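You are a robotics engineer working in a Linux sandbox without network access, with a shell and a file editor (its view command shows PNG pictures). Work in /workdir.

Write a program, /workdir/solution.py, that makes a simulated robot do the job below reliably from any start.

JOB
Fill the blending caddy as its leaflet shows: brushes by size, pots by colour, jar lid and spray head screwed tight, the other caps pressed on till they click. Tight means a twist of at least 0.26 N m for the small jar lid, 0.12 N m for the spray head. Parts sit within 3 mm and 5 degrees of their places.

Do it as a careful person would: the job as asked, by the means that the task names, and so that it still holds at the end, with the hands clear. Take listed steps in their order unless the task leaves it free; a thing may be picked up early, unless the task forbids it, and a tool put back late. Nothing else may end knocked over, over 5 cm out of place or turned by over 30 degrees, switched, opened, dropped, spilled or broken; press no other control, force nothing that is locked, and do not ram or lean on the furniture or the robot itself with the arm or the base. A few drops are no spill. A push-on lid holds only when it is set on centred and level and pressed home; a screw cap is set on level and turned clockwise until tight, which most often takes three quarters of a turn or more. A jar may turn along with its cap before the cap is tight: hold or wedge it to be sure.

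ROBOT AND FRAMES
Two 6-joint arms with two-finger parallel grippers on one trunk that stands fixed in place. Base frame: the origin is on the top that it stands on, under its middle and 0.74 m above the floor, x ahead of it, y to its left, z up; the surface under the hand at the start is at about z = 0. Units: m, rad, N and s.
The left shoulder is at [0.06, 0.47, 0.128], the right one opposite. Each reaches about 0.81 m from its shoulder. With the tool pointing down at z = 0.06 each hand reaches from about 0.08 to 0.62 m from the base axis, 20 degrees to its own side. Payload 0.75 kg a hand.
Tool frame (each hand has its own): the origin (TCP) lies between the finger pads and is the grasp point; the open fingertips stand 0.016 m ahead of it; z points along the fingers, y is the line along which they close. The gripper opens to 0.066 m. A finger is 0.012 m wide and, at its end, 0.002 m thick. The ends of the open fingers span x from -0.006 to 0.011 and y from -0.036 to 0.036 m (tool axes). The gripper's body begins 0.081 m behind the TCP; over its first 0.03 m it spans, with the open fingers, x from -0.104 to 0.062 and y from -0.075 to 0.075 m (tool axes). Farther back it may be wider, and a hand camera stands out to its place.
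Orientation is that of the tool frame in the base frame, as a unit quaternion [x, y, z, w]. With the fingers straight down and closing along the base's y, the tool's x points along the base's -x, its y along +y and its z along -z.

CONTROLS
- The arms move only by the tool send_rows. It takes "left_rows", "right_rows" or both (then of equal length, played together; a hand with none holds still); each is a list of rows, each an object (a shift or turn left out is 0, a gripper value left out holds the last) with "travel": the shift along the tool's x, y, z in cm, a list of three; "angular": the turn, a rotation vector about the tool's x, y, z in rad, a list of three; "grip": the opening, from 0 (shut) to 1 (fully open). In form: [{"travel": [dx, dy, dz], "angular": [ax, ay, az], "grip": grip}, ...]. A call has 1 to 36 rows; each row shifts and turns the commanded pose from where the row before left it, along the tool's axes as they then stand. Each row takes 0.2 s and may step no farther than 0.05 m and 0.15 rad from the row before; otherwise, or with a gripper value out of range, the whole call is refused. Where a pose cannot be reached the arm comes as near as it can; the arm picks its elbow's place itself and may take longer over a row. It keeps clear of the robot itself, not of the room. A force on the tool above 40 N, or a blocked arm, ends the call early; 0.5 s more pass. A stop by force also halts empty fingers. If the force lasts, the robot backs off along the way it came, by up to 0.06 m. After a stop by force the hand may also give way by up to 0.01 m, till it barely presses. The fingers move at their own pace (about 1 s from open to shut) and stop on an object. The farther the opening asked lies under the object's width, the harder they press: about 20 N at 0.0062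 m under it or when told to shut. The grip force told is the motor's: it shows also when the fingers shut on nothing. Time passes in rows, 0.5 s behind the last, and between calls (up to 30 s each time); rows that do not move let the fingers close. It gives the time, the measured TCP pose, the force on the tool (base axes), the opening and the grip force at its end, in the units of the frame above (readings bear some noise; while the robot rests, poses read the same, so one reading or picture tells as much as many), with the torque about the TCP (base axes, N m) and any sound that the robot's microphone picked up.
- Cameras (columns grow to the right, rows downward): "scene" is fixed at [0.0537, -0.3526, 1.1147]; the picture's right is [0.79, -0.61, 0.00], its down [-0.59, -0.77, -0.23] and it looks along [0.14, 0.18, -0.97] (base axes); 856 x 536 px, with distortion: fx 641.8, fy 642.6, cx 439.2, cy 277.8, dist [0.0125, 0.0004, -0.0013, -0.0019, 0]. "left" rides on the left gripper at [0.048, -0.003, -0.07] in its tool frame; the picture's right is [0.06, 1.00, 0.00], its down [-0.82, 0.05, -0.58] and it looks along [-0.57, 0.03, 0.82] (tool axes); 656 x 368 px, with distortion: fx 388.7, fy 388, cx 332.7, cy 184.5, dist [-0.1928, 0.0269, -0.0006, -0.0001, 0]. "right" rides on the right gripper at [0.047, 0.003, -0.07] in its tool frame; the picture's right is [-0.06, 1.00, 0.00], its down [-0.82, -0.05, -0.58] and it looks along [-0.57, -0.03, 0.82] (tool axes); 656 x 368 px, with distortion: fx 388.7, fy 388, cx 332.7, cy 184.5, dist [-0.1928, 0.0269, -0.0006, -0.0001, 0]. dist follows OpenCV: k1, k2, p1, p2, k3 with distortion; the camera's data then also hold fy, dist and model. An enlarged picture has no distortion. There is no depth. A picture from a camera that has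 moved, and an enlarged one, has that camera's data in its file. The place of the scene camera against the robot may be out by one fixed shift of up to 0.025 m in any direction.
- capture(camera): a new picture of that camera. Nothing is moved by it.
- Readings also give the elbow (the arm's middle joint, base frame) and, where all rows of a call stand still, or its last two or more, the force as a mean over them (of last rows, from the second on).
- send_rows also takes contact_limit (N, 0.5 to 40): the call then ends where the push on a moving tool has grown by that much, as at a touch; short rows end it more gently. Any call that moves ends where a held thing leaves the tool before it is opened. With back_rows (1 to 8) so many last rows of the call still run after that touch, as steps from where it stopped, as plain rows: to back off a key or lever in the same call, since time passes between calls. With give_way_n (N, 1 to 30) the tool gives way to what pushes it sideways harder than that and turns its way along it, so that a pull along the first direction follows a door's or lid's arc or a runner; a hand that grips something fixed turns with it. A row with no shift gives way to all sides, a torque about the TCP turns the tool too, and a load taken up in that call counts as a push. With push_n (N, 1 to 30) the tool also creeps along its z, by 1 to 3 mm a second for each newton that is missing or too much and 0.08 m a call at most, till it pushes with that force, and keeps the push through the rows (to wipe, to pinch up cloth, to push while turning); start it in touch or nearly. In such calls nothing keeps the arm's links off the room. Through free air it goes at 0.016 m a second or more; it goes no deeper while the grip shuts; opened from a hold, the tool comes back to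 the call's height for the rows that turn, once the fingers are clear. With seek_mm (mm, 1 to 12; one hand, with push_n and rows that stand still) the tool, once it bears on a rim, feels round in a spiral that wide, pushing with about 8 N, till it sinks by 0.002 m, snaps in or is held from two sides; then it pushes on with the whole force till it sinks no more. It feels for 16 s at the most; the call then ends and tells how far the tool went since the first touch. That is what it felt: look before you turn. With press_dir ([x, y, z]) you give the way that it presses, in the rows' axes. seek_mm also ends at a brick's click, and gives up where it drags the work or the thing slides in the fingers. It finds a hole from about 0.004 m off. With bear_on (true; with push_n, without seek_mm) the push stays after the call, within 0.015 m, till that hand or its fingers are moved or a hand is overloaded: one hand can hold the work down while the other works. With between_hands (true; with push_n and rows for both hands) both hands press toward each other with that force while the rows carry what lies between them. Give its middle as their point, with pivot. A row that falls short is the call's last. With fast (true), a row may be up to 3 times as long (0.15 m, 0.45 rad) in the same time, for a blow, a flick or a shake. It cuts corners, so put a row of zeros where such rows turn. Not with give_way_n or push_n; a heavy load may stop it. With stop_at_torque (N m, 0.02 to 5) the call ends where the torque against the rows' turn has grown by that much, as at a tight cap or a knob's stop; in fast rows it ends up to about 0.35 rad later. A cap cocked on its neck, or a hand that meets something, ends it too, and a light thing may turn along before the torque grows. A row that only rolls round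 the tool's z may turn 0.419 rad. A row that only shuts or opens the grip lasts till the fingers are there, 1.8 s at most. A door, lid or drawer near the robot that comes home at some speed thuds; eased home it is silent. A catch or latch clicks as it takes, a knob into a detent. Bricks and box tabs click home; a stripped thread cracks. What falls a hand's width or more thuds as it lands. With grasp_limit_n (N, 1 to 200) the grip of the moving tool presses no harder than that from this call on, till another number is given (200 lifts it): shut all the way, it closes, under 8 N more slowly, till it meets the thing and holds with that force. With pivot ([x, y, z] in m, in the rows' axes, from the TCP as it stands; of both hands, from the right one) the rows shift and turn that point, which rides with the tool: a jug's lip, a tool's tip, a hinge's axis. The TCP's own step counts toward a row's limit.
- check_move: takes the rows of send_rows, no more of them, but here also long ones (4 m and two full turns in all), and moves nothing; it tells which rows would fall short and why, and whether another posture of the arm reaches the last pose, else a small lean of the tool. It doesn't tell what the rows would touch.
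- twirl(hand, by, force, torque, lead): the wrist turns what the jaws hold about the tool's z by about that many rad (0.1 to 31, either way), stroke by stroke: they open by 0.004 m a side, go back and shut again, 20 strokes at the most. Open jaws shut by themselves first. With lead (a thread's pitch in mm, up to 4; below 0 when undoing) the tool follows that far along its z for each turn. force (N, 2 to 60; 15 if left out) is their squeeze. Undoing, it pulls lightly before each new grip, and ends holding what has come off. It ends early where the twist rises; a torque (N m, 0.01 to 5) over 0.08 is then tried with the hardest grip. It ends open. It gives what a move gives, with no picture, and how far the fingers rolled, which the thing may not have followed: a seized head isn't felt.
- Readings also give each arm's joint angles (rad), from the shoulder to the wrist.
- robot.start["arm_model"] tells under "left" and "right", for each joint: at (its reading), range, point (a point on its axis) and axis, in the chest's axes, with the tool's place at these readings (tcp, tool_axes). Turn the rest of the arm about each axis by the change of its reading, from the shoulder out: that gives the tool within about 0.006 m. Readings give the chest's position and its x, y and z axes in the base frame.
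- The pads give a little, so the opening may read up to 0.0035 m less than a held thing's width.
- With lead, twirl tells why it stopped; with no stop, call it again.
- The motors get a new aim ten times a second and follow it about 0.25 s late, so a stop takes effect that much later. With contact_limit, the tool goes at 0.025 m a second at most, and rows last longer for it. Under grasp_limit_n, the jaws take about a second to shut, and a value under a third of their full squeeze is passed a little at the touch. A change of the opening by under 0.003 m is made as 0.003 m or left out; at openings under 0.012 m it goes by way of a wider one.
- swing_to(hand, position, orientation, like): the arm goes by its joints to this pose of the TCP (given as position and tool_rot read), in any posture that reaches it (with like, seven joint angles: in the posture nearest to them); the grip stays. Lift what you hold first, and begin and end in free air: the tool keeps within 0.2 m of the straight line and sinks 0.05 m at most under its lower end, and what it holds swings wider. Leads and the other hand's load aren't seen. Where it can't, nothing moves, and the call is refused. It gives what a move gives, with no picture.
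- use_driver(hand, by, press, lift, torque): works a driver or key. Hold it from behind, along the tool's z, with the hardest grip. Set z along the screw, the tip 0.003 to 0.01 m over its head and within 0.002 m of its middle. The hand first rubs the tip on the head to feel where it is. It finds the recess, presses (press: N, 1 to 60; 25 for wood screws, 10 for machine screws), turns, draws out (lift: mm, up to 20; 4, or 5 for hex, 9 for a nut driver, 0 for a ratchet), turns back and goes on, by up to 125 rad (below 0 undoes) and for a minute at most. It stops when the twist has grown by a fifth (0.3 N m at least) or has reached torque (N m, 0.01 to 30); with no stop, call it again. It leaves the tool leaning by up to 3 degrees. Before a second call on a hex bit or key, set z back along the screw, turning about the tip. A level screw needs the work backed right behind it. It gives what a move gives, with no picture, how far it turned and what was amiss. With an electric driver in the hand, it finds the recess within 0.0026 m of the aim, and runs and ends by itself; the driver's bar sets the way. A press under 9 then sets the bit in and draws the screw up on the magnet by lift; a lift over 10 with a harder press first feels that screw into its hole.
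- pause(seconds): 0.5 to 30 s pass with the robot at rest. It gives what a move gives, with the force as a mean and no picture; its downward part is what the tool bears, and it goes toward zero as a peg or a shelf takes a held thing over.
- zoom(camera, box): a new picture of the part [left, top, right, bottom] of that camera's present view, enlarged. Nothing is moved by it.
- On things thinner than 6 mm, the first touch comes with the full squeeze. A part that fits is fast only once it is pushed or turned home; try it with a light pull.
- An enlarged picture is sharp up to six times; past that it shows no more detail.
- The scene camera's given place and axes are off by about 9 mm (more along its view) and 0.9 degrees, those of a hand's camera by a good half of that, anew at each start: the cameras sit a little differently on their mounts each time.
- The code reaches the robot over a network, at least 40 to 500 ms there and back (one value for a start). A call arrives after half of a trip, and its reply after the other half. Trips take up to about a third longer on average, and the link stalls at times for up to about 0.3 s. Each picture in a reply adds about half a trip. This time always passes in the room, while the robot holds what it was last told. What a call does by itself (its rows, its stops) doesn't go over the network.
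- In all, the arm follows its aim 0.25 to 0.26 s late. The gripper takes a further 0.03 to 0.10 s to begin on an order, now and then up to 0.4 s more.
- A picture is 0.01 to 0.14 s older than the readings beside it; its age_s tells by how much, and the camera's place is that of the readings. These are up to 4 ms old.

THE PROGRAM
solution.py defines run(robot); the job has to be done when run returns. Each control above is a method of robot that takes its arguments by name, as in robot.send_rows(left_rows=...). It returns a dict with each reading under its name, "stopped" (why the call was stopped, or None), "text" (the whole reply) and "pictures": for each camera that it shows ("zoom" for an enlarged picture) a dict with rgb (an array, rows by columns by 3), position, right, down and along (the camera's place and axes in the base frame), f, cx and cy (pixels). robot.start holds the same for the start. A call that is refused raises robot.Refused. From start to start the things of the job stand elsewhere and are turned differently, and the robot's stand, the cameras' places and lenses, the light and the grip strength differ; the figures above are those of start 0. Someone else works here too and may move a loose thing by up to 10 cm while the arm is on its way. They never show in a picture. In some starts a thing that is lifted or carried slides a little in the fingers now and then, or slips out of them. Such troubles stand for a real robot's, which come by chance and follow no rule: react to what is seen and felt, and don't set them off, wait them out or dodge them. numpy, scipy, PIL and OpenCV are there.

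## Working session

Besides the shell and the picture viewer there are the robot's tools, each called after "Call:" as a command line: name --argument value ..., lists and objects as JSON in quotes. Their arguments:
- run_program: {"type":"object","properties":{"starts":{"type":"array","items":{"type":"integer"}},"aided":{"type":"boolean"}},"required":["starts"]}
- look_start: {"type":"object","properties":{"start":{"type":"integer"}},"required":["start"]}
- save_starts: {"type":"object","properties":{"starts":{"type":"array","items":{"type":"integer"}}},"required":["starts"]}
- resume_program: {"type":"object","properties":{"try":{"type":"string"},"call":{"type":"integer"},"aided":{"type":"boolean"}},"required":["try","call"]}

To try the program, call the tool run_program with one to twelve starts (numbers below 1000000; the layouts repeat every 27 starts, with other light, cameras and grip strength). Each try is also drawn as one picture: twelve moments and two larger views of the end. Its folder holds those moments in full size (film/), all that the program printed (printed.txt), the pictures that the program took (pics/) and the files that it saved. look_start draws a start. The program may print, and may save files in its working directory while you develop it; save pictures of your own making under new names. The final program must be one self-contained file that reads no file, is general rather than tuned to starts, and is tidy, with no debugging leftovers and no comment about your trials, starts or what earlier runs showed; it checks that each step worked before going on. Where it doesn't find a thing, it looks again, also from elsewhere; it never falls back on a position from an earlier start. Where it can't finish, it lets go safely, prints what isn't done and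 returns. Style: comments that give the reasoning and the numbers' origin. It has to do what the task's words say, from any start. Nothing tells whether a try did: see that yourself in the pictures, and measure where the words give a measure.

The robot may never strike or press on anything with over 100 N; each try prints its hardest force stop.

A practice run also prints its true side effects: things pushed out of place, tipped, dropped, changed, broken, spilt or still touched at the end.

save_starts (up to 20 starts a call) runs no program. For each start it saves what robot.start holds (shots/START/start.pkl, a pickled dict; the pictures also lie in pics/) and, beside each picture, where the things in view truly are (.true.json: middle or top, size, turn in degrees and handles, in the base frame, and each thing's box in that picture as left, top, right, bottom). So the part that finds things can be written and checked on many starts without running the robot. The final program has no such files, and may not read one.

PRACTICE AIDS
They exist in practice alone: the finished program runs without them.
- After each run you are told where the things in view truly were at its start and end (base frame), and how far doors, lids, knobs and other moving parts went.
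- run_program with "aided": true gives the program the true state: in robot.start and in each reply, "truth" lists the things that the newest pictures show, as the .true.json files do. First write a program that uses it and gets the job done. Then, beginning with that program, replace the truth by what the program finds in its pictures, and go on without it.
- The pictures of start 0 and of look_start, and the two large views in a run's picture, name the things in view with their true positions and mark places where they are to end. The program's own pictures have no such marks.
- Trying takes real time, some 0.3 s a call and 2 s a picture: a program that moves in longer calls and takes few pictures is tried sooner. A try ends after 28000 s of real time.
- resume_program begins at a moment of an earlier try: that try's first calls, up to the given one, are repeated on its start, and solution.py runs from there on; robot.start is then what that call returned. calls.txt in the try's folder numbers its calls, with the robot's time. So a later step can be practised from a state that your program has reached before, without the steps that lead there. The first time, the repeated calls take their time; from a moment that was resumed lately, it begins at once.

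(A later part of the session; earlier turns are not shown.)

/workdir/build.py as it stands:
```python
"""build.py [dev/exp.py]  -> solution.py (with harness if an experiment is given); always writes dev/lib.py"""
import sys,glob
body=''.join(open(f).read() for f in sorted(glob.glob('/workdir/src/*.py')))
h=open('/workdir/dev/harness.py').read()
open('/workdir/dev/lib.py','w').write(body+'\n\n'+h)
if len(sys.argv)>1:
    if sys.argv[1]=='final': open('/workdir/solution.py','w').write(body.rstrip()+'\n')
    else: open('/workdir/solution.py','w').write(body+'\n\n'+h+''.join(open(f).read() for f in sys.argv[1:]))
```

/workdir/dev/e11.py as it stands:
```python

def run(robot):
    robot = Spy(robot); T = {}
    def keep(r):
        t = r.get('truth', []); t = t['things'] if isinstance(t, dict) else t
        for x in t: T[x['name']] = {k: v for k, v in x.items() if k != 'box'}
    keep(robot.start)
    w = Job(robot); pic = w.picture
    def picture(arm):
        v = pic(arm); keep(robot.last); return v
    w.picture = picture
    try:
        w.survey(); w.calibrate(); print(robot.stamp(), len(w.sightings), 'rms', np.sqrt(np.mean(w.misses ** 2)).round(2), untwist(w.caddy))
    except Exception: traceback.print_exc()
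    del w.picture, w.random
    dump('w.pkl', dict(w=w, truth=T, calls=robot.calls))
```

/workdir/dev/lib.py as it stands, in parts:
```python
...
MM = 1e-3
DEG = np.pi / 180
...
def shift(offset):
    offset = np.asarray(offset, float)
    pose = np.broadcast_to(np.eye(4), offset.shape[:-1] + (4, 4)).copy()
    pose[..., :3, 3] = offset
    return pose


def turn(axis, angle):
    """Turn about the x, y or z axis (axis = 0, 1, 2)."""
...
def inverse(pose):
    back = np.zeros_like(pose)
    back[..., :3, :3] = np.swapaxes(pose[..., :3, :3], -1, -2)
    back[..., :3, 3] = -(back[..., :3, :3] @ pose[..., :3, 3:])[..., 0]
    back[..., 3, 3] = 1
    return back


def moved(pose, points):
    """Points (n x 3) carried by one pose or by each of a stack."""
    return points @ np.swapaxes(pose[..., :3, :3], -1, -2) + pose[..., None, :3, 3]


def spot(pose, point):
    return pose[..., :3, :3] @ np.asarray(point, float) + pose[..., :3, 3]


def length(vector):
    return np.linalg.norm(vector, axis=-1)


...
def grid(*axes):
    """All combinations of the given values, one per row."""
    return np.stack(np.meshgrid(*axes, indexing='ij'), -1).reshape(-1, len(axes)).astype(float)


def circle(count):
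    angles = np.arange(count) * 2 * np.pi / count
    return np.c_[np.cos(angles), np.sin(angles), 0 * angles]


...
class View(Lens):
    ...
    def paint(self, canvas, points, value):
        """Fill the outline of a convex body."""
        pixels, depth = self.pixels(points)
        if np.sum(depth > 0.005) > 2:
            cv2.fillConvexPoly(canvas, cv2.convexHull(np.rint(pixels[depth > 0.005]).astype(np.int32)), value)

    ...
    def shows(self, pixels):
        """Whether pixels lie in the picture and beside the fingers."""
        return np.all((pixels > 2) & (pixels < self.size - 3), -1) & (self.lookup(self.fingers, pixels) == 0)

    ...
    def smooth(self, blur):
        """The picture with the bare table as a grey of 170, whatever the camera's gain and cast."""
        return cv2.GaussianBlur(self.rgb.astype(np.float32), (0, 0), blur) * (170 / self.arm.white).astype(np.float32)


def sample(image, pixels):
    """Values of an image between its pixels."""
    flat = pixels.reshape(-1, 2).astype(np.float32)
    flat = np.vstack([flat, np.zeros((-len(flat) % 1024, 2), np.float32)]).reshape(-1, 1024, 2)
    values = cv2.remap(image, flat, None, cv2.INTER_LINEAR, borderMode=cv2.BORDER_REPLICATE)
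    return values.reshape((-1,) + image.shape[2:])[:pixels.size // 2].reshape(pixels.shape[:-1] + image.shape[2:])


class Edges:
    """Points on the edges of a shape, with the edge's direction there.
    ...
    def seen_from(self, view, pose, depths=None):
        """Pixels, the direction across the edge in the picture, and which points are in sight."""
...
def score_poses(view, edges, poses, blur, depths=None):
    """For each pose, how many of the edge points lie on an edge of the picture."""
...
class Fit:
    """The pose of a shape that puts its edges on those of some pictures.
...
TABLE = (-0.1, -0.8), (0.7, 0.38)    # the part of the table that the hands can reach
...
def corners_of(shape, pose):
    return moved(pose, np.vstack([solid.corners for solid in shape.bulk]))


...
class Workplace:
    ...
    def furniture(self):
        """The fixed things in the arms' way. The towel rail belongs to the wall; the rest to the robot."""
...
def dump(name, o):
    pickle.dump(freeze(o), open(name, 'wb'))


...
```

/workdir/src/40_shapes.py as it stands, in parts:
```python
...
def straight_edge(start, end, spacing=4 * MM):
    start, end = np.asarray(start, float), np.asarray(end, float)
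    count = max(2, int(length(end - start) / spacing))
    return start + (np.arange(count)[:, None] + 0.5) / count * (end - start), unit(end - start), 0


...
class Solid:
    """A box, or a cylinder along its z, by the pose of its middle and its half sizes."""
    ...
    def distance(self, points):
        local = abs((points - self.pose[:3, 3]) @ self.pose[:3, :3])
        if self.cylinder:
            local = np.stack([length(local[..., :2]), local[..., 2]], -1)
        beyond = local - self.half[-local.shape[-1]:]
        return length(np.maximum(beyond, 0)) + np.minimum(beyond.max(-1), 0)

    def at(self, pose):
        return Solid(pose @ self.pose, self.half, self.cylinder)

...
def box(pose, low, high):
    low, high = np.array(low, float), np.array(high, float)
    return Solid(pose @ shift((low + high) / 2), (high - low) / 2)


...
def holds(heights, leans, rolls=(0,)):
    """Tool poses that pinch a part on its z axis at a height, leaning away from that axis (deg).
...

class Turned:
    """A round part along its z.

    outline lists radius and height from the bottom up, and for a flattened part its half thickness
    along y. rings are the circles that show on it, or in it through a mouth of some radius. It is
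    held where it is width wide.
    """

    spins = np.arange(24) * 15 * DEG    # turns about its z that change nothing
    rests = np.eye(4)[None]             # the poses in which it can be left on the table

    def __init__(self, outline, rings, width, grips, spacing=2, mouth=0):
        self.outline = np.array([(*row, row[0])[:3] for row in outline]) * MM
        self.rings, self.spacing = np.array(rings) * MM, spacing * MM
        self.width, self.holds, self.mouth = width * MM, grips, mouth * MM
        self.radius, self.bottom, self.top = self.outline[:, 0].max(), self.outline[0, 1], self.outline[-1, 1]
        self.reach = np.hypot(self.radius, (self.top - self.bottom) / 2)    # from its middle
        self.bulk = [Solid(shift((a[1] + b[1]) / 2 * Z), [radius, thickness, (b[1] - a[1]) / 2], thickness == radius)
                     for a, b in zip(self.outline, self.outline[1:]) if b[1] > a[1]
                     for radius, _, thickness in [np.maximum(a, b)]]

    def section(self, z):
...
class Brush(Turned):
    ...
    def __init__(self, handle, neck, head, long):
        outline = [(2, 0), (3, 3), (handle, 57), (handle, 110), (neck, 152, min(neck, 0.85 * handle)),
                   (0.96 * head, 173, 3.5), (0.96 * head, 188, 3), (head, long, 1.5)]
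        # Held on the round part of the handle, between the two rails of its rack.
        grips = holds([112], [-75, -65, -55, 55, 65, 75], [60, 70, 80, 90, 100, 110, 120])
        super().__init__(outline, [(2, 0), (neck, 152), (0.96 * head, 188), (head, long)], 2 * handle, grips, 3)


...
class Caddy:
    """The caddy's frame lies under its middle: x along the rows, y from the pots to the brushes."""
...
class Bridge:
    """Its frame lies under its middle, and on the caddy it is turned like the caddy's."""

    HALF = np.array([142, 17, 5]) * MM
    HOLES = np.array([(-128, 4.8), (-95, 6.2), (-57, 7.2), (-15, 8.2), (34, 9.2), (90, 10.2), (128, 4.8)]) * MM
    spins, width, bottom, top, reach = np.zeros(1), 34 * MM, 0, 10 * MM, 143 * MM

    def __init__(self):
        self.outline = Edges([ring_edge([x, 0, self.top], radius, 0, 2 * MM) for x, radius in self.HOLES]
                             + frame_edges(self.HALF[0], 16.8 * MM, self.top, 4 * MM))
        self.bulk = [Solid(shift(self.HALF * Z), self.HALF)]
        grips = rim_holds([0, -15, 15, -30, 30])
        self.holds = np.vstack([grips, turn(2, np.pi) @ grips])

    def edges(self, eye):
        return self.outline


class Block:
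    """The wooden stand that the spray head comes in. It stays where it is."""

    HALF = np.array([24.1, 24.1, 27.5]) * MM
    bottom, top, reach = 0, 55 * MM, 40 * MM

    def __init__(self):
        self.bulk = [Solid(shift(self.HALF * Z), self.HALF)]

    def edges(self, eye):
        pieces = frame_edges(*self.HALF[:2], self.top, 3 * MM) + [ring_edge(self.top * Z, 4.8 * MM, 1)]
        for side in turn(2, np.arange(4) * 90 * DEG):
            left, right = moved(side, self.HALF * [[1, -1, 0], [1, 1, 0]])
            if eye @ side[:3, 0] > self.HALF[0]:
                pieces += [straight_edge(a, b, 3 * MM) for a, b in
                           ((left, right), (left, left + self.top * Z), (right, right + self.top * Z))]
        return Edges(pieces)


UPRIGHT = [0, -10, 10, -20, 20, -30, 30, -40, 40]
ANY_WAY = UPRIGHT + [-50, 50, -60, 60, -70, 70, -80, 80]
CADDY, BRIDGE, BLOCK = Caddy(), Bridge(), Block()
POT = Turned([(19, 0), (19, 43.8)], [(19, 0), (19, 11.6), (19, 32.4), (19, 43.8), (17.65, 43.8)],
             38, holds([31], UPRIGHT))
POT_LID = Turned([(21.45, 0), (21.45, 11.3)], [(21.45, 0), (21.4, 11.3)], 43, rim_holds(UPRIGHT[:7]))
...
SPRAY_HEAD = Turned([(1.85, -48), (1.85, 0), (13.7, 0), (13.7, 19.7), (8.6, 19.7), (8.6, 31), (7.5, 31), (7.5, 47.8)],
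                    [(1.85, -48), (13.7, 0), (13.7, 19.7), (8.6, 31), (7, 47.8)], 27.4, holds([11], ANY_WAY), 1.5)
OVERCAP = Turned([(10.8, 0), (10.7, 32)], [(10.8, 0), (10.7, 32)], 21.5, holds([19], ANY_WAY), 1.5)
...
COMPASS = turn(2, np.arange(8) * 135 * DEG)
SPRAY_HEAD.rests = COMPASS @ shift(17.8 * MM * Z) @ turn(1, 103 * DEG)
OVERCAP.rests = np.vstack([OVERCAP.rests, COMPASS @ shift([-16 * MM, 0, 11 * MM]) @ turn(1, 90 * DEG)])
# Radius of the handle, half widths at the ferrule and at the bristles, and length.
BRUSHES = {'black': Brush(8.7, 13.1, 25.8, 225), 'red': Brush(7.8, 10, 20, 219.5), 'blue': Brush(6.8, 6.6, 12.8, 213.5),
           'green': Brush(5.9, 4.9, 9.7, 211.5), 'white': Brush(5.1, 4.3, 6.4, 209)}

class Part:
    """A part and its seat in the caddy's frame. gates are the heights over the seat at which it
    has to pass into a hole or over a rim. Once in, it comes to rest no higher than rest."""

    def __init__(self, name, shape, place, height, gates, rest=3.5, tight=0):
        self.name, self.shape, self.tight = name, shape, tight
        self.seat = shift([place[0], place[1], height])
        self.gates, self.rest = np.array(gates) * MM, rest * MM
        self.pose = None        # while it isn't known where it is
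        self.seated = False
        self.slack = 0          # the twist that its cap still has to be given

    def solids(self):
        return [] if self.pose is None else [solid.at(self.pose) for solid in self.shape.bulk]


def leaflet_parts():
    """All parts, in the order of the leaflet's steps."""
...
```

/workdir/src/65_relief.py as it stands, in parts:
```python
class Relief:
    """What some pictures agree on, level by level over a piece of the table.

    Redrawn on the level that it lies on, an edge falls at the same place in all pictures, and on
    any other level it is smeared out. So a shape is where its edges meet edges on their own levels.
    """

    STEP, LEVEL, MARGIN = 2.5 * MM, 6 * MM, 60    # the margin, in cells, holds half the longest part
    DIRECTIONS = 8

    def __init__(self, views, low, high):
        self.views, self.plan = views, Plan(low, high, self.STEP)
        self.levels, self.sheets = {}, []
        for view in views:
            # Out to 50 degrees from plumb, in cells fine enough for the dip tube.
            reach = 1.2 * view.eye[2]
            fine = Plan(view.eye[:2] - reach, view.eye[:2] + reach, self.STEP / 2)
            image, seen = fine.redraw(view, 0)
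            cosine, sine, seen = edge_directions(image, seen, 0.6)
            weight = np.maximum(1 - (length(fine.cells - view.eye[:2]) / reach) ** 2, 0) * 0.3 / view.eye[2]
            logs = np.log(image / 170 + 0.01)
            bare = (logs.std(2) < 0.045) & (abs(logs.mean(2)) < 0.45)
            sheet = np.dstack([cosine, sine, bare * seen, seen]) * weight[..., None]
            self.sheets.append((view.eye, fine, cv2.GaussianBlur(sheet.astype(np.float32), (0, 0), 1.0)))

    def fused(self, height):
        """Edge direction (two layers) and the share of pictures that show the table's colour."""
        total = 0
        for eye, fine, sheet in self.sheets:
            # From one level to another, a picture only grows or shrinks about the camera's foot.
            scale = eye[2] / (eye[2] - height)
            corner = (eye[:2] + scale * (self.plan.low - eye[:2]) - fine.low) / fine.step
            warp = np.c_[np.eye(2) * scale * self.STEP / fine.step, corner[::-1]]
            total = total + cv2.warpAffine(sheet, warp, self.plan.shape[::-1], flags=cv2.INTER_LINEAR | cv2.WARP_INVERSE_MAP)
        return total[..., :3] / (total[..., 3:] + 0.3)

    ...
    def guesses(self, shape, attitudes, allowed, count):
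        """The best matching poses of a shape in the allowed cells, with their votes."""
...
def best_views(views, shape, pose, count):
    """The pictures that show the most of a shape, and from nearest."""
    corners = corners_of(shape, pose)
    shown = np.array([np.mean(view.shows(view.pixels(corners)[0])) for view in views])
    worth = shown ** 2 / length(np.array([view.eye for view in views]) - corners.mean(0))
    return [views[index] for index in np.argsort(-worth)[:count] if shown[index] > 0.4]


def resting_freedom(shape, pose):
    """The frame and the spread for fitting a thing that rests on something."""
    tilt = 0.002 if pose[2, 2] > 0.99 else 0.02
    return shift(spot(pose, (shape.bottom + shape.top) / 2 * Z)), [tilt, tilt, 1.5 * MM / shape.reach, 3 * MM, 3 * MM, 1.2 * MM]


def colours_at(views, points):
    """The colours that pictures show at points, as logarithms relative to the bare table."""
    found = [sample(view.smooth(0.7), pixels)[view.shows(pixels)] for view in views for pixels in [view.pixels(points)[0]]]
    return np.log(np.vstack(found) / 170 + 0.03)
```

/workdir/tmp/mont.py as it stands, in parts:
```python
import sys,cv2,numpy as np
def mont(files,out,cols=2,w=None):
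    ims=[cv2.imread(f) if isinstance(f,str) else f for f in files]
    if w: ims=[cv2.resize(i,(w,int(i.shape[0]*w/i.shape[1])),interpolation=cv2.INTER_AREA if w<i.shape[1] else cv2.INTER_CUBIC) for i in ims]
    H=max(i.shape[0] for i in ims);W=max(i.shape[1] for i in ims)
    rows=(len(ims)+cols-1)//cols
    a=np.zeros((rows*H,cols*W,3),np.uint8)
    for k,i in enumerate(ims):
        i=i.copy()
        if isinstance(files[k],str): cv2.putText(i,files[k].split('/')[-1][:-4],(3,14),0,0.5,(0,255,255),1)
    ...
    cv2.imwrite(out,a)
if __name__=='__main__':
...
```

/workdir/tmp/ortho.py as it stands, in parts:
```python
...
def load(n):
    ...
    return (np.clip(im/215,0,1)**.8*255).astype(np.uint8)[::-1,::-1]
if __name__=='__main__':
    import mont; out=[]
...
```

View /workdir/tmp/a.jpg

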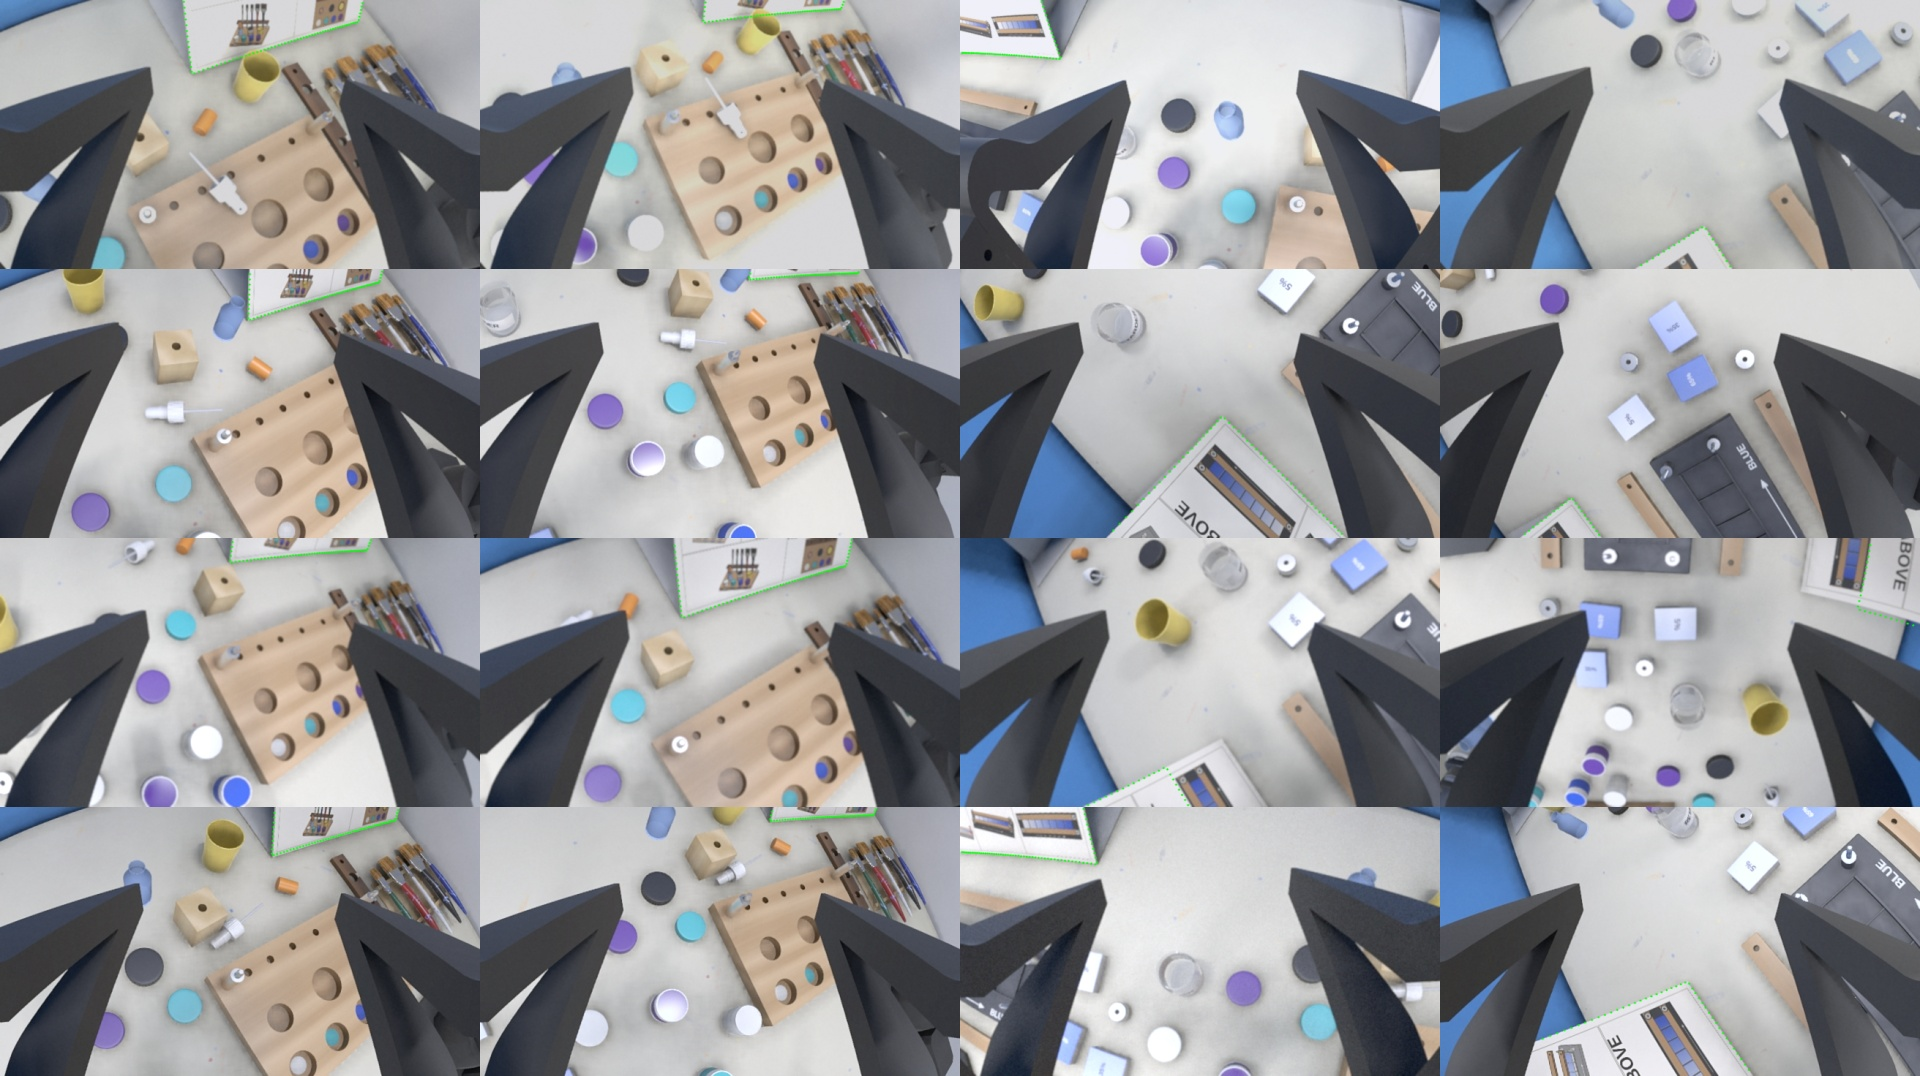

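```bash
cd /workdir; python3 - <<'E'
p='src/40_shapes.py'; s=open(p).read()
s=s.replace('''    spins = np.arange(24) * 15 * DEG    # turns about its z that change nothing
    rests = np.eye(4)[None]             # the poses in which it can be left on the table

    def __init__(self, outline, rings, width, grips, spacing=2, mouth=0):
''','''    spins = np.arange(24) * 15 * DEG    # turns about its z that change nothing
    rests = np.eye(4)[None]             # the poses in which it can be left on the table
    attitudes = rests                   # and those in which it is looked for

    def __init__(self, outline, rings, width, grips, spacing=2, mouth=0, tinted=None):
''')
s=s.replace('''    held where it is width wide.
    """''','''    held where it is width wide, and shows its colour between the heights tinted.
    """''')
s=s.replace('''        self.bulk = [Solid(shift((a[1] + b[1]) / 2 * Z), [radius''','''        low, high = (0.2 * self.top, 0.8 * self.top) if tinted is None else np.array(tinted) * MM
        self.core = grid([-3 * MM, 0, 3 * MM], [0], np.linspace(low, high, 6))
        self.bulk = [Solid(shift((a[1] + b[1]) / 2 * Z), [radius''')
s=s.replace('''2 * handle, grips, 3)
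''','''2 * handle, grips, 3,
                         tinted=(40, 140))
        # On the rack its middle is 19.5 mm up, and the bristles are 1.5 degrees down.
        self.attitudes = yaws(2) @ shift(19.5 * MM * Z) @ turn(1, 91.5 * DEG) @ turn(2, 90 * DEG) @ shift(-self.top / 2 * Z)
''')
s=s.replace('''class Turned:''','''def yaws(step, full=360):
    return turn(2, np.arange(0, full, step) * DEG)


class Turned:''')
s=s.replace('''34 * MM, 0, 10 * MM, 143 * MM
''','''34 * MM, 0, 10 * MM, 143 * MM
    attitudes, core = yaws(1.5), grid([-0.11, -0.035, 0.01, 0.06], [-0.01, 0.01], [0.01])
''')
s=s.replace('''    bottom, top, reach = 0, 55 * MM, 40 * MM
''','''    bottom, top, reach = 0, 55 * MM, 40 * MM
    attitudes, core = yaws(6, 90), grid([-0.018, 0.018], [-0.018, 0.018], [0.055])
''')
s=s.replace('''UPRIGHT = [0''','''class Leaflet:
    """An A3 sheet on a wedge-shaped stand. Its frame lies at the middle of its lower edge, z up the sheet."""

    WIDTH, HEIGHT, LEAN = 0.42, 0.3, 30 * DEG

    def __init__(self):
        corners = np.array([[0, 1, 1], [0, 1, 0], [0, -1, 0], [0, -1, 1]]) * [0, self.WIDTH / 2, self.HEIGHT]
        self.outline = Edges([straight_edge(a, b, 8 * MM) for a, b in zip(corners, corners[1:])])
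        self.bulk = [box(np.eye(4), [-3 * MM, -self.WIDTH / 2, -0.01], [0.17, self.WIDTH / 2, self.HEIGHT])]

    def edges(self, eye):
        return self.outline


UPRIGHT = [0''')
s=s.replace("CADDY, BRIDGE, BLOCK = Caddy(), Bridge(), Block()","CADDY, BRIDGE, BLOCK, LEAFLET = Caddy(), Bridge(), Block(), Leaflet()")
s=s.replace("38, holds([31], UPRIGHT))","38, holds([31], UPRIGHT), tinted=(40, 43))")
s=s.replace('''OVERCAP.rests = np.vstack([OVERCAP.rests, COMPASS @ shift([-16 * MM, 0, 11 * MM]) @ turn(1, 90 * DEG)])
''','''SPRAY_HEAD.attitudes = yaws(6) @ SPRAY_HEAD.rests[0]
OVERCAP.rests = np.vstack([OVERCAP.rests, COMPASS @ shift([-16 * MM, 0, 11 * MM]) @ turn(1, 90 * DEG)])
OVERCAP.attitudes = np.vstack([OVERCAP.attitudes, yaws(8, 180) @ OVERCAP.rests[1]])
''')
s=s.replace('''class Part:
''','''# Colours as the logarithms of red, green and blue over those of the bare table: medians of some
# hundred pictures. A pot and its lid go by the colour of the paint.
COLOURS = {'purple': (-0.64, -1.02, -0.08), 'blue': (-1, -0.61, 0.22), 'teal': (-0.73, 0.03, 0.15),
           'white': (0.2, 0.22, 0.29), 'black brush': (-1.36, -1.31, -1.14), 'red brush': (-0.26, -1.11, -0.97),
           'blue brush': (-1.38, -1.21, -0.44), 'green brush': (-1.19, -0.73, -0.84), 'white brush': (-0.02, -0.01, 0.07),
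           'bridge': (-0.7, -0.9, -0.98), 'cup': (-0.44, -0.54, -1), 'jar': (-0.17, -0.15, -0.1),
           'bottle': (-0.54, -0.34, -0.02), 'jar lid': (-1.24, -1.19, -0.99), 'spray head': (0.07, 0.08, 0.16),
           'overcap': (0.1, -0.3, -0.87), 'block': (0.05, -0.1, -0.3)}


class Part:
''')
s=s.replace('''    def __init__(self, name, shape, place, height, gates, rest=3.5, tight=0):
        self.name, self.shape, self.tight = name, shape, tight
''','''    def __init__(self, name, shape, place=(0, 0), height=0, gates=(), rest=3.5, tight=0):
        self.name, self.shape, self.tight = name, shape, tight
        self.colour = np.array(COLOURS.get(name) or COLOURS[name.split()[0]])
''')
open(p,'w').write(s)

p='src/65_relief.py'; s=open(p).read()
s=s.replace('''            sheet = np.dstack([cosine, sine, bare * seen, seen]) * weight[..., None]
            self.sheets.append((view.eye, fine, cv2.GaussianBlur(sheet.astype(np.float32), (0, 0), 1.0)))
''','''            sheet = cv2.GaussianBlur((np.dstack([cosine, sine, bare * seen, seen]) * weight[..., None]).astype(np.float32), (0, 0), 1)
            j, i, columns, rows = cv2.boundingRect(np.uint8(sheet[..., 3] > 0))
            if rows:
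                self.sheets.append((view.eye, fine.cells[i, j].copy(), np.int16(sheet[i:i + rows, j:j + columns] * self.ONE)))
''')
s=s.replace('''    DIRECTIONS = 8
''','''    DIRECTIONS = 8
    ONE = 4000    # pictures are kept as whole numbers, to save memory
''')
s=s.replace('''        total = 0
        for eye, fine, sheet in self.sheets:''','''        total = np.zeros(self.plan.shape + (4,), np.float32)
        for eye, low, sheet in self.sheets:''')
s=s.replace('''- fine.low) / fine.step
            warp = np.c_[np.eye(2) * scale * self.STEP / fine.step, corner[::-1]]
            total = total + cv2''','''- low) / (self.STEP / 2)
            warp = np.c_[np.eye(2) * scale * 2, corner[::-1]]
            total += cv2''')
s=s.replace("(total[..., 3:] + 0.3)","(total[..., 3:] + 0.3 * self.ONE)")
s=s.replace('''def colours_at(views, points):
    """The colours that pictures show at points, as logarithms relative to the bare table."""
    found = [sample(view.smooth(0.7), pixels)[view.shows(pixels)] for view in views for pixels in [view.pixels(points)[0]]]
    return np.log(np.vstack(found) / 170 + 0.03)
''','''def colours_at(views, points):
    """The colours that pictures show at points, as logarithms relative to the bare table."""
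    found = [sample(view.rgb, pixels)[view.shows(pixels)] / view.arm.white
             for view in views for pixels in [view.pixels(points)[0]]]
    return np.log(np.vstack(found + [np.zeros((0, 3))]) + 0.03)


def likeness(views, part, pose):
    """From 1 down to 0, how well the colour there suits a part. Hue varies far less than brightness."""
    colours = colours_at(views, moved(pose, part.shape.core))
    if not len(colours):
        return 0
    off = np.median(colours, 0) - part.colour
    return 1 / (1 + (off.mean() / 0.55) ** 2 + (off.std() / (0.07 + 0.25 * part.colour.std())) ** 2)


def find_leaflet(views, low, high):
    """The pose of a leaflet that faces the robot, with its middle between two y. None if not seen."""
    foot = grid([0.53], np.linspace(low - 0.2, high + 0.2, 15), [0])
    views = sorted(views, key=lambda view: -view.shows(view.pixels(foot)[0]).sum())[:8]
    poses = shift(grid(np.arange(0.44, 0.6, 4 * MM), np.arange(low, high, 4 * MM), [4 * MM])) @ turn(1, LEAFLET.LEAN)
    pose = poses[sum(score_poses(view, LEAFLET.outline, poses, 3) for view in views).argmax()]
    fit = Fit(views, LEAFLET, pose, [0.004, 0.01, 0.01, 4 * MM, 4 * MM, 2 * MM], (7, 4, 3, 2))
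    print('leaflet', round(fit.share, 2), round(fit.count), (fit.pose[:3, 3] * 1e3).round())
    return fit.pose if fit.share > 0.55 and fit.count > 25 else None
''')
open(p,'w').write(s)
E
python3 build.py dev/e11.py; cd tmp; cat > t7.py <<'E'
from ortho import *
names={'rinse cup':'cup','small retarder jar':'jar','small mist bottle':'bottle','brush bridge':'bridge'}
for c in 'white teal blue purple'.split(): names[c+' paint pot']=c+' pot'; names[c+' pot lid']=c+' lid'
for c in BRUSHES: names[c+' blending brush']=c+' brush'
res={}
for n in map(int,sys.argv[2:]):
    w,T=load(n); t=time.time(); V=w.views
    print(n,end=' '); L=[find_leaflet(V,-.6,-.3),find_leaflet(V,.43,.68)]
    R=Relief(V,*TABLE); cells=np.dstack([R.plan.cells,np.full(R.plan.shape,.01)])
    w.leaflet=1; fixed=w.furniture()[3:4]+w.furniture()[7:]+[LEAFLET.bulk[0].at(p) for p in L if p is not None]
    ok=np.min([s.distance(cells) for s in fixed],0)>.005; off_caddy=CADDY.bulk[0].at(w.caddy).distance(cells)>.005
    tr={names[k]:np.array(v['centre']) for k,v in T.items() if k in names}; off=w.caddy[:3,3]-np.array(T['blending caddy']['centre'])
    parts=[Part('block',BLOCK)]+list(leaflet_parts().values()); G={}; rows=[]
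    for part in parts:
        s=part.shape
        if s not in G:
            G[s]=R.guesses(s,s.attitudes,ok&off_caddy,16)
            if s is SPRAY_HEAD: G[s]+=R.guesses(s,shift(CADDY.TOP*Z)@s.attitudes,~off_caddy,6)
        g=[(v,likeness(best_views(V,s,p,8),part,p),p) for v,p in G[s]]
        for rank,(v,l,p) in enumerate(sorted(g,key=lambda x:-x[0]*x[1])[:4]):
            vs=best_views(V,s,p,4)
            if not vs: continue
            fr,sp=resting_freedom(s,p); f=Fit(vs,s,p,sp,(7,4,3,2),frame=fr); mid=spot(f.pose,(s.top+s.bottom)/2*Z); v8=best_views(V,s,f.pose,8)
            near=min(tr,key=lambda k:length((tr[k]+off-mid)[:2])); d=length((tr[near]+off-mid)[:2])
            rows.append(dict(name=part.name,rank=rank,vote=float(v),share=f.share,like=likeness(v8,part,f.pose),col=np.median(colours_at(v8 or vs,moved(f.pose,s.core)),0),pose=f.pose,mid=mid,near=near if d<.012 else '',d=d))
    res[n]=rows,L; print('   t',round(time.time()-t),flush=True)
pickle.dump(res,open(sys.argv[1],'wb'))
E
export OMP_NUM_THREADS=1; (/usr/bin/time -f %M python3 t7.py r1.pkl $(seq 0 13) > o1.txt 2>&1 &  python3 t7.py r2.pkl $(seq 14 26) > o2.txt 2>&1; wait); cat o1.txt o2.txt | paste - - - 
```

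```text
bash: line 340: /usr/bin/time: No such file or directory	14 leaflet 0.98 419 [ 522. -388.    5.]	leaflet 0.98 75 [530. 592.   4.]
   t 14	15 leaflet 0.96 370 [ 528. -420.    6.]	leaflet 0.15 40 [448. 438.   3.]
   t 14	16 leaflet 0.58 235 [ 528. -379.    1.]	leaflet 0.65 61 [594. 663.   7.]
   t 14	17 leaflet 0.96 437 [ 520. -363.    5.]	leaflet 0.99 116 [526. 595.   3.]
   t 15	18 leaflet 0.95 430 [ 506. -475.    5.]	leaflet 0.99 139 [531. 539.   4.]
   t 14	19 leaflet 0.97 421 [ 518. -413.    5.]	leaflet 0.96 133 [528. 545.   4.]
   t 14	20 leaflet 0.98 382 [ 530. -448.    5.]	leaflet 0.96 163 [532. 542.   3.]
   t 15	21 leaflet 0.97 422 [ 525. -405.    5.]	leaflet 0.2 63 [440. 448.   4.]
   t 16	22 leaflet 0.98 420 [ 509. -445.    5.]	leaflet 1.0 45 [526. 590.   4.]
   t 15	23 leaflet 0.96 412 [ 512. -549.    5.]	leaflet 0.98 222 [536. 488.   4.]
   t 15	24 leaflet 0.7 330 [ 531. -383.    2.]	leaflet 0.97 83 [534. 591.   4.]
   t 16	25 leaflet 0.95 355 [ 527. -347.    5.]	leaflet 0.2 51 [529. 471.   0.]
   t 16	26 leaflet 0.99 375 [ 533. -449.    6.]	leaflet 0.97 156 [534. 540.   4.]
   t 15		
```

```bash
cd /workdir/tmp; export OMP_NUM_THREADS=1; (python3 t7.py r1.pkl $(seq 0 6) > o1.txt 2>&1 &  python3 t7.py r3.pkl $(seq 7 13) > o3.txt 2>&1; wait); cat o1.txt o3.txt | paste - - - ; cat > t8.py <<'E'
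from ortho import *
res={}
for f in ('r1.pkl','r2.pkl','r3.pkl'): res.update(pickle.load(open(f,'rb')))
names=['block']+list(leaflet_parts())
for nm in names:
    best=[];sec=[];bad=[];cols=[];ranks=[]
    for n,(rows,L) in sorted(res.items()):
        r=sorted([x for x in rows if x['name']==nm],key=lambda x:-x['share']*x['like']); b=r[0]
        o=[x for x in r[1:] if length(x['mid']-b['mid'])>.01]
        best.append(b['share']*b['like']); sec.append(o[0]['share']*o[0]['like'] if o else 0); cols.append(b['col']); ranks.append(b['rank'])
        if b['near']!=nm and (b['near'] or nm not in('block','jar lid','spray head','overcap','purple lid')): bad.append((n,b['near'],round(b['d'],3)))
    best,sec=np.array(best),np.array(sec); k=np.argmin(best-sec)
    print(f'{nm:12s} min {best.min():.2f}({best.argmin()}) med {np.median(best):.2f} sec max {sec.max():.2f} gap {best[k]-sec[k]:.2f}({k}) rank {max(ranks)}',np.median(cols,0).round(2),np.std(cols,0).round(2),bad[:5])
E
python3 t8.py
```

```text
0 leaflet 0.93 403 [ 532. -398.    4.]	leaflet 0.97 127 [535. 591.   2.]	   t 17
1 leaflet 0.98 369 [ 535. -396.    4.]	leaflet 0.94 112 [528. 594.   1.]	   t 16
2 leaflet 0.9 343 [ 515. -359.    5.]	leaflet 0.1 21 [495. 445.   4.]	   t 16
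3 leaflet 0.96 375 [ 474. -350.    5.]	leaflet 0.2 12 [572. 619.   0.]	   t 15
4 leaflet 0.63 256 [ 520. -427.   -3.]	leaflet 0.8 69 [528. 590.   3.]	   t 15
5 leaflet 0.56 251 [ 474. -333.    0.]	leaflet 0.04 5 [558. 583.   5.]	   t 16
6 leaflet 0.98 393 [ 533. -450.    4.]	leaflet 0.95 145 [532. 539.   6.]	   t 16
7 leaflet 0.76 343 [ 486. -409.   -0.]	leaflet 0.06 13 [437. 429.   4.]	   t 16
8 leaflet 0.93 393 [ 530. -514.    5.]	leaflet 0.98 158 [537. 489.   5.]	   t 16
9 leaflet 0.92 348 [ 504. -427.    6.]	leaflet 0.19 43 [444. 464.   5.]	   t 15
10 leaflet 0.99 413 [ 518. -488.    5.]	leaflet 0.97 117 [537. 537.   5.]	   t 15
11 leaflet 0.94 409 [ 515. -412.    6.]	leaflet 0.9 56 [544. 587.   7.]	   t 15
12 leaflet 0.93 400 [ 469. -304.    5.]	leaflet 0.13 13 [567. 600.   4.]	   t 15
13 leaflet 0.92 431 [ 521. -408.    7.]	leaflet 0.94 105 [537. 538.   5.]	   t 16
block        min 0.57(5) med 0.72 sec max 0.30 gap 0.33(0) rank 0 [ 0.04 -0.06 -0.22] [0.03 0.03 0.03] []
bridge       min 0.60(15) med 0.77 sec max 0.53 gap 0.18(15) rank 0 [-0.67 -0.9  -1.  ] [0.05 0.05 0.06] []
black brush  min 0.65(4) med 0.75 sec max 0.44 gap 0.27(4) rank 0 [-1.37 -1.34 -1.15] [0.07 0.07 0.08] []
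red brush    min 0.63(15) med 0.78 sec max 0.37 gap 0.33(8) rank 0 [-0.29 -1.16 -1.02] [0.07 0.09 0.09] []
blue brush   min 0.67(6) med 0.86 sec max 0.58 gap 0.25(24) rank 0 [-1.39 -1.22 -0.43] [0.09 0.08 0.07] []
green brush  min 0.62(6) med 0.83 sec max 0.71 gap 0.13(14) rank 0 [-1.21 -0.76 -0.84] [0.07 0.04 0.05] []
white brush  min 0.56(13) med 0.86 sec max 0.77 gap 0.05(18) rank 1 [-0.05 -0.03  0.05] [0.07 0.07 0.06] [(3, '', np.float64(0.018)), (8, '', np.float64(0.022)), (16, '', np.float64(0.014))]
cup          min 0.38(6) med 0.48 sec max 0.34 gap 0.05(6) rank 0 [-0.32 -0.45 -0.94] [0.14 0.14 0.13] []
jar          min 0.40(0) med 0.54 sec max 0.29 gap 0.21(0) rank 0 [-0.17 -0.15 -0.1 ] [0.03 0.03 0.03] []
bottle       min 0.45(17) med 0.71 sec max 0.29 gap 0.33(17) rank 0 [-0.56 -0.36 -0.03] [0.12 0.11 0.09] []
jar lid      min 0.62(4) med 0.76 sec max 0.18 gap 0.51(4) rank 0 [-1.23 -1.17 -0.97] [0.13 0.12 0.09] []
spray head   min 0.16(26) med 0.62 sec max 0.28 gap 0.00(26) rank 2 [0.05 0.06 0.14] [0.13 0.14 0.15] []
overcap      min 0.68(17) med 0.81 sec max 0.58 gap 0.22(2) rank 0 [ 0.1  -0.29 -0.88] [0.05 0.05 0.12] []
purple pot   min 0.55(9) med 0.69 sec max 0.32 gap 0.38(26) rank 0 [-0.62 -1.01 -0.06] [0.06 0.08 0.04] []
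blue pot     min 0.56(4) med 0.68 sec max 0.29 gap 0.35(4) rank 0 [-1.12 -0.66  0.21] [0.12 0.06 0.05] []
teal pot     min 0.23(21) med 0.76 sec max 0.35 gap 0.06(21) rank 0 [-0.73  0.07  0.18] [0.14 0.04 0.04] []
white pot    min 0.43(20) med 0.55 sec max 0.43 gap 0.11(7) rank 0 [0.21 0.25 0.32] [0.05 0.06 0.07] []
purple lid   min 0.62(23) med 0.83 sec max 0.41 gap 0.30(23) rank 0 [-0.59 -0.87 -0.08] [0.05 0.08 0.04] []
blue lid     min 0.58(23) med 0.79 sec max 0.49 gap 0.23(16) rank 0 [-0.76 -0.49  0.24] [0.11 0.06 0.05] [(0, '', np.float64(0.145)), (1, '', np.float64(0.095)), (2, '', np.float64(0.077)), (3, '', np.float64(0.097)), (4, '', np.float64(0.104))]
teal lid     min 0.76(0) med 0.89 sec max 0.47 gap 0.40(25) rank 0 [-0.76 -0.01  0.13] [0.07 0.03 0.03] []
white lid    min 0.45(0) med 0.81 sec max 0.48 gap 0.10(0) rank 0 [0.21 0.23 0.31] [0.05 0.06 0.07] []
```

```bash
cd /workdir/tmp; cat > t9.py <<'E'
from ortho import *
import mont
def crop(v,shape,p,K=None,size=320):
    im=(np.clip(v.smooth(.5)/215,0,1)**.75*255).astype(np.uint8); c=v.pixels(spot(p,(shape.top+shape.bottom)/2*Z))[0]
    K=K or size/2.6/max(np.ptp(v.pixels(corners_of(shape,p))[0],axis=0).max()/2,15); A=np.array([[K,0,size/2-K*c[0]],[0,K,size/2-K*c[1]]]); im=cv2.warpAffine(im,A,(size,size),flags=cv2.INTER_CUBIC)
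    e=shape.edges(spot(inverse(p),v.eye)); px,_,vis=e.seen_from(v,p)
    for q in px[vis]: cv2.circle(im,tuple(np.rint(A@np.r_[q,1]).astype(int)),1,(0,255,0),-1)
    return im[:,:,::-1].copy()
if __name__=='__main__':
    res={}
    for f in ('r1.pkl','r2.pkl','r3.pkl'): res.update(pickle.load(open(f,'rb')))
    out=[]; P=leaflet_parts()
    for n,nm in ((21,'teal pot'),(3,'white brush'),(8,'white brush'),(16,'white brush'),(6,'cup'),(0,'white lid')):
        w,T=load(n); r=sorted([x for x in res[n][0] if x['name']==nm],key=lambda x:-x['share']*x['like'])
        print(n,nm,[(round(x['vote'],2),round(x['share'],2),round(x['like'],2),round(x['d'],3)) for x in r],r[0]['col'])
        vs=best_views(w.views,P[nm].shape,r[0]['pose'],4); out+=[crop(v,P[nm].shape,r[0]['pose']) for v in (vs*4)[:4]]
    mont.mont(out,'a.jpg',8,250)
E
OMP_NUM_THREADS=1 python3 t9.py
```

```text
21 teal pot [(0.37, np.float64(0.74), np.float64(0.31), np.float64(0.002)), (0.25, np.float64(0.48), np.float64(0.34), np.float64(0.006)), (0.33, np.float64(0.7), np.float64(0.19), np.float64(0.003)), (0.18, np.float64(0.4), np.float64(0.28), np.float64(0.003))] [-0.1741  0.0755  0.1916]
3 white brush [(0.35, np.float64(0.77), np.float64(0.99), np.float64(0.018)), (0.3, np.float64(0.72), np.float64(0.99), np.float64(0.039)), (0.27, np.float64(0.67), np.float64(0.99), np.float64(0.057)), (0.23, np.float64(0.49), np.float64(0.99), np.float64(0.071))] [0.0093 0.0197 0.1092]
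8 white brush [(0.33, np.float64(0.65), np.float64(0.99), np.float64(0.022)), (0.33, np.float64(0.57), np.float64(1.0), np.float64(0.037)), (0.18, np.float64(0.33), np.float64(0.87), np.float64(0.303)), (0.18, np.float64(0.32), np.float64(0.86), np.float64(0.316))] [-0.0277 -0.0078  0.084 ]
16 white brush [(0.4, np.float64(0.62), np.float64(1.0), np.float64(0.014)), (0.22, np.float64(0.52), np.float64(0.75), np.float64(0.208)), (0.19, np.float64(0.47), np.float64(0.71), np.float64(0.199)), (0.22, np.float64(0.32), np.float64(0.76), np.float64(0.184))] [-0.0068  0.0067  0.0754]
6 cup [(0.32, np.float64(0.61), np.float64(0.63), np.float64(0.0)), (0.08, np.float64(0.39), np.float64(0.85), np.float64(0.09)), (0.09, np.float64(0.25), np.float64(0.33), np.float64(0.087)), (0.08, np.float64(0.27), np.float64(0.29), np.float64(0.105))] [-0.4055 -0.49   -0.7518]
0 white lid [(0.37, np.float64(0.57), np.float64(0.78), np.float64(0.0)), (0.18, np.float64(0.47), np.float64(0.74), np.float64(0.003)), (0.18, np.float64(0.43), np.float64(0.66), np.float64(0.005)), (0.17, np.float64(0.29), np.float64(0.83), np.float64(0.128))] [0.0452 0.0409 0.0584]
```

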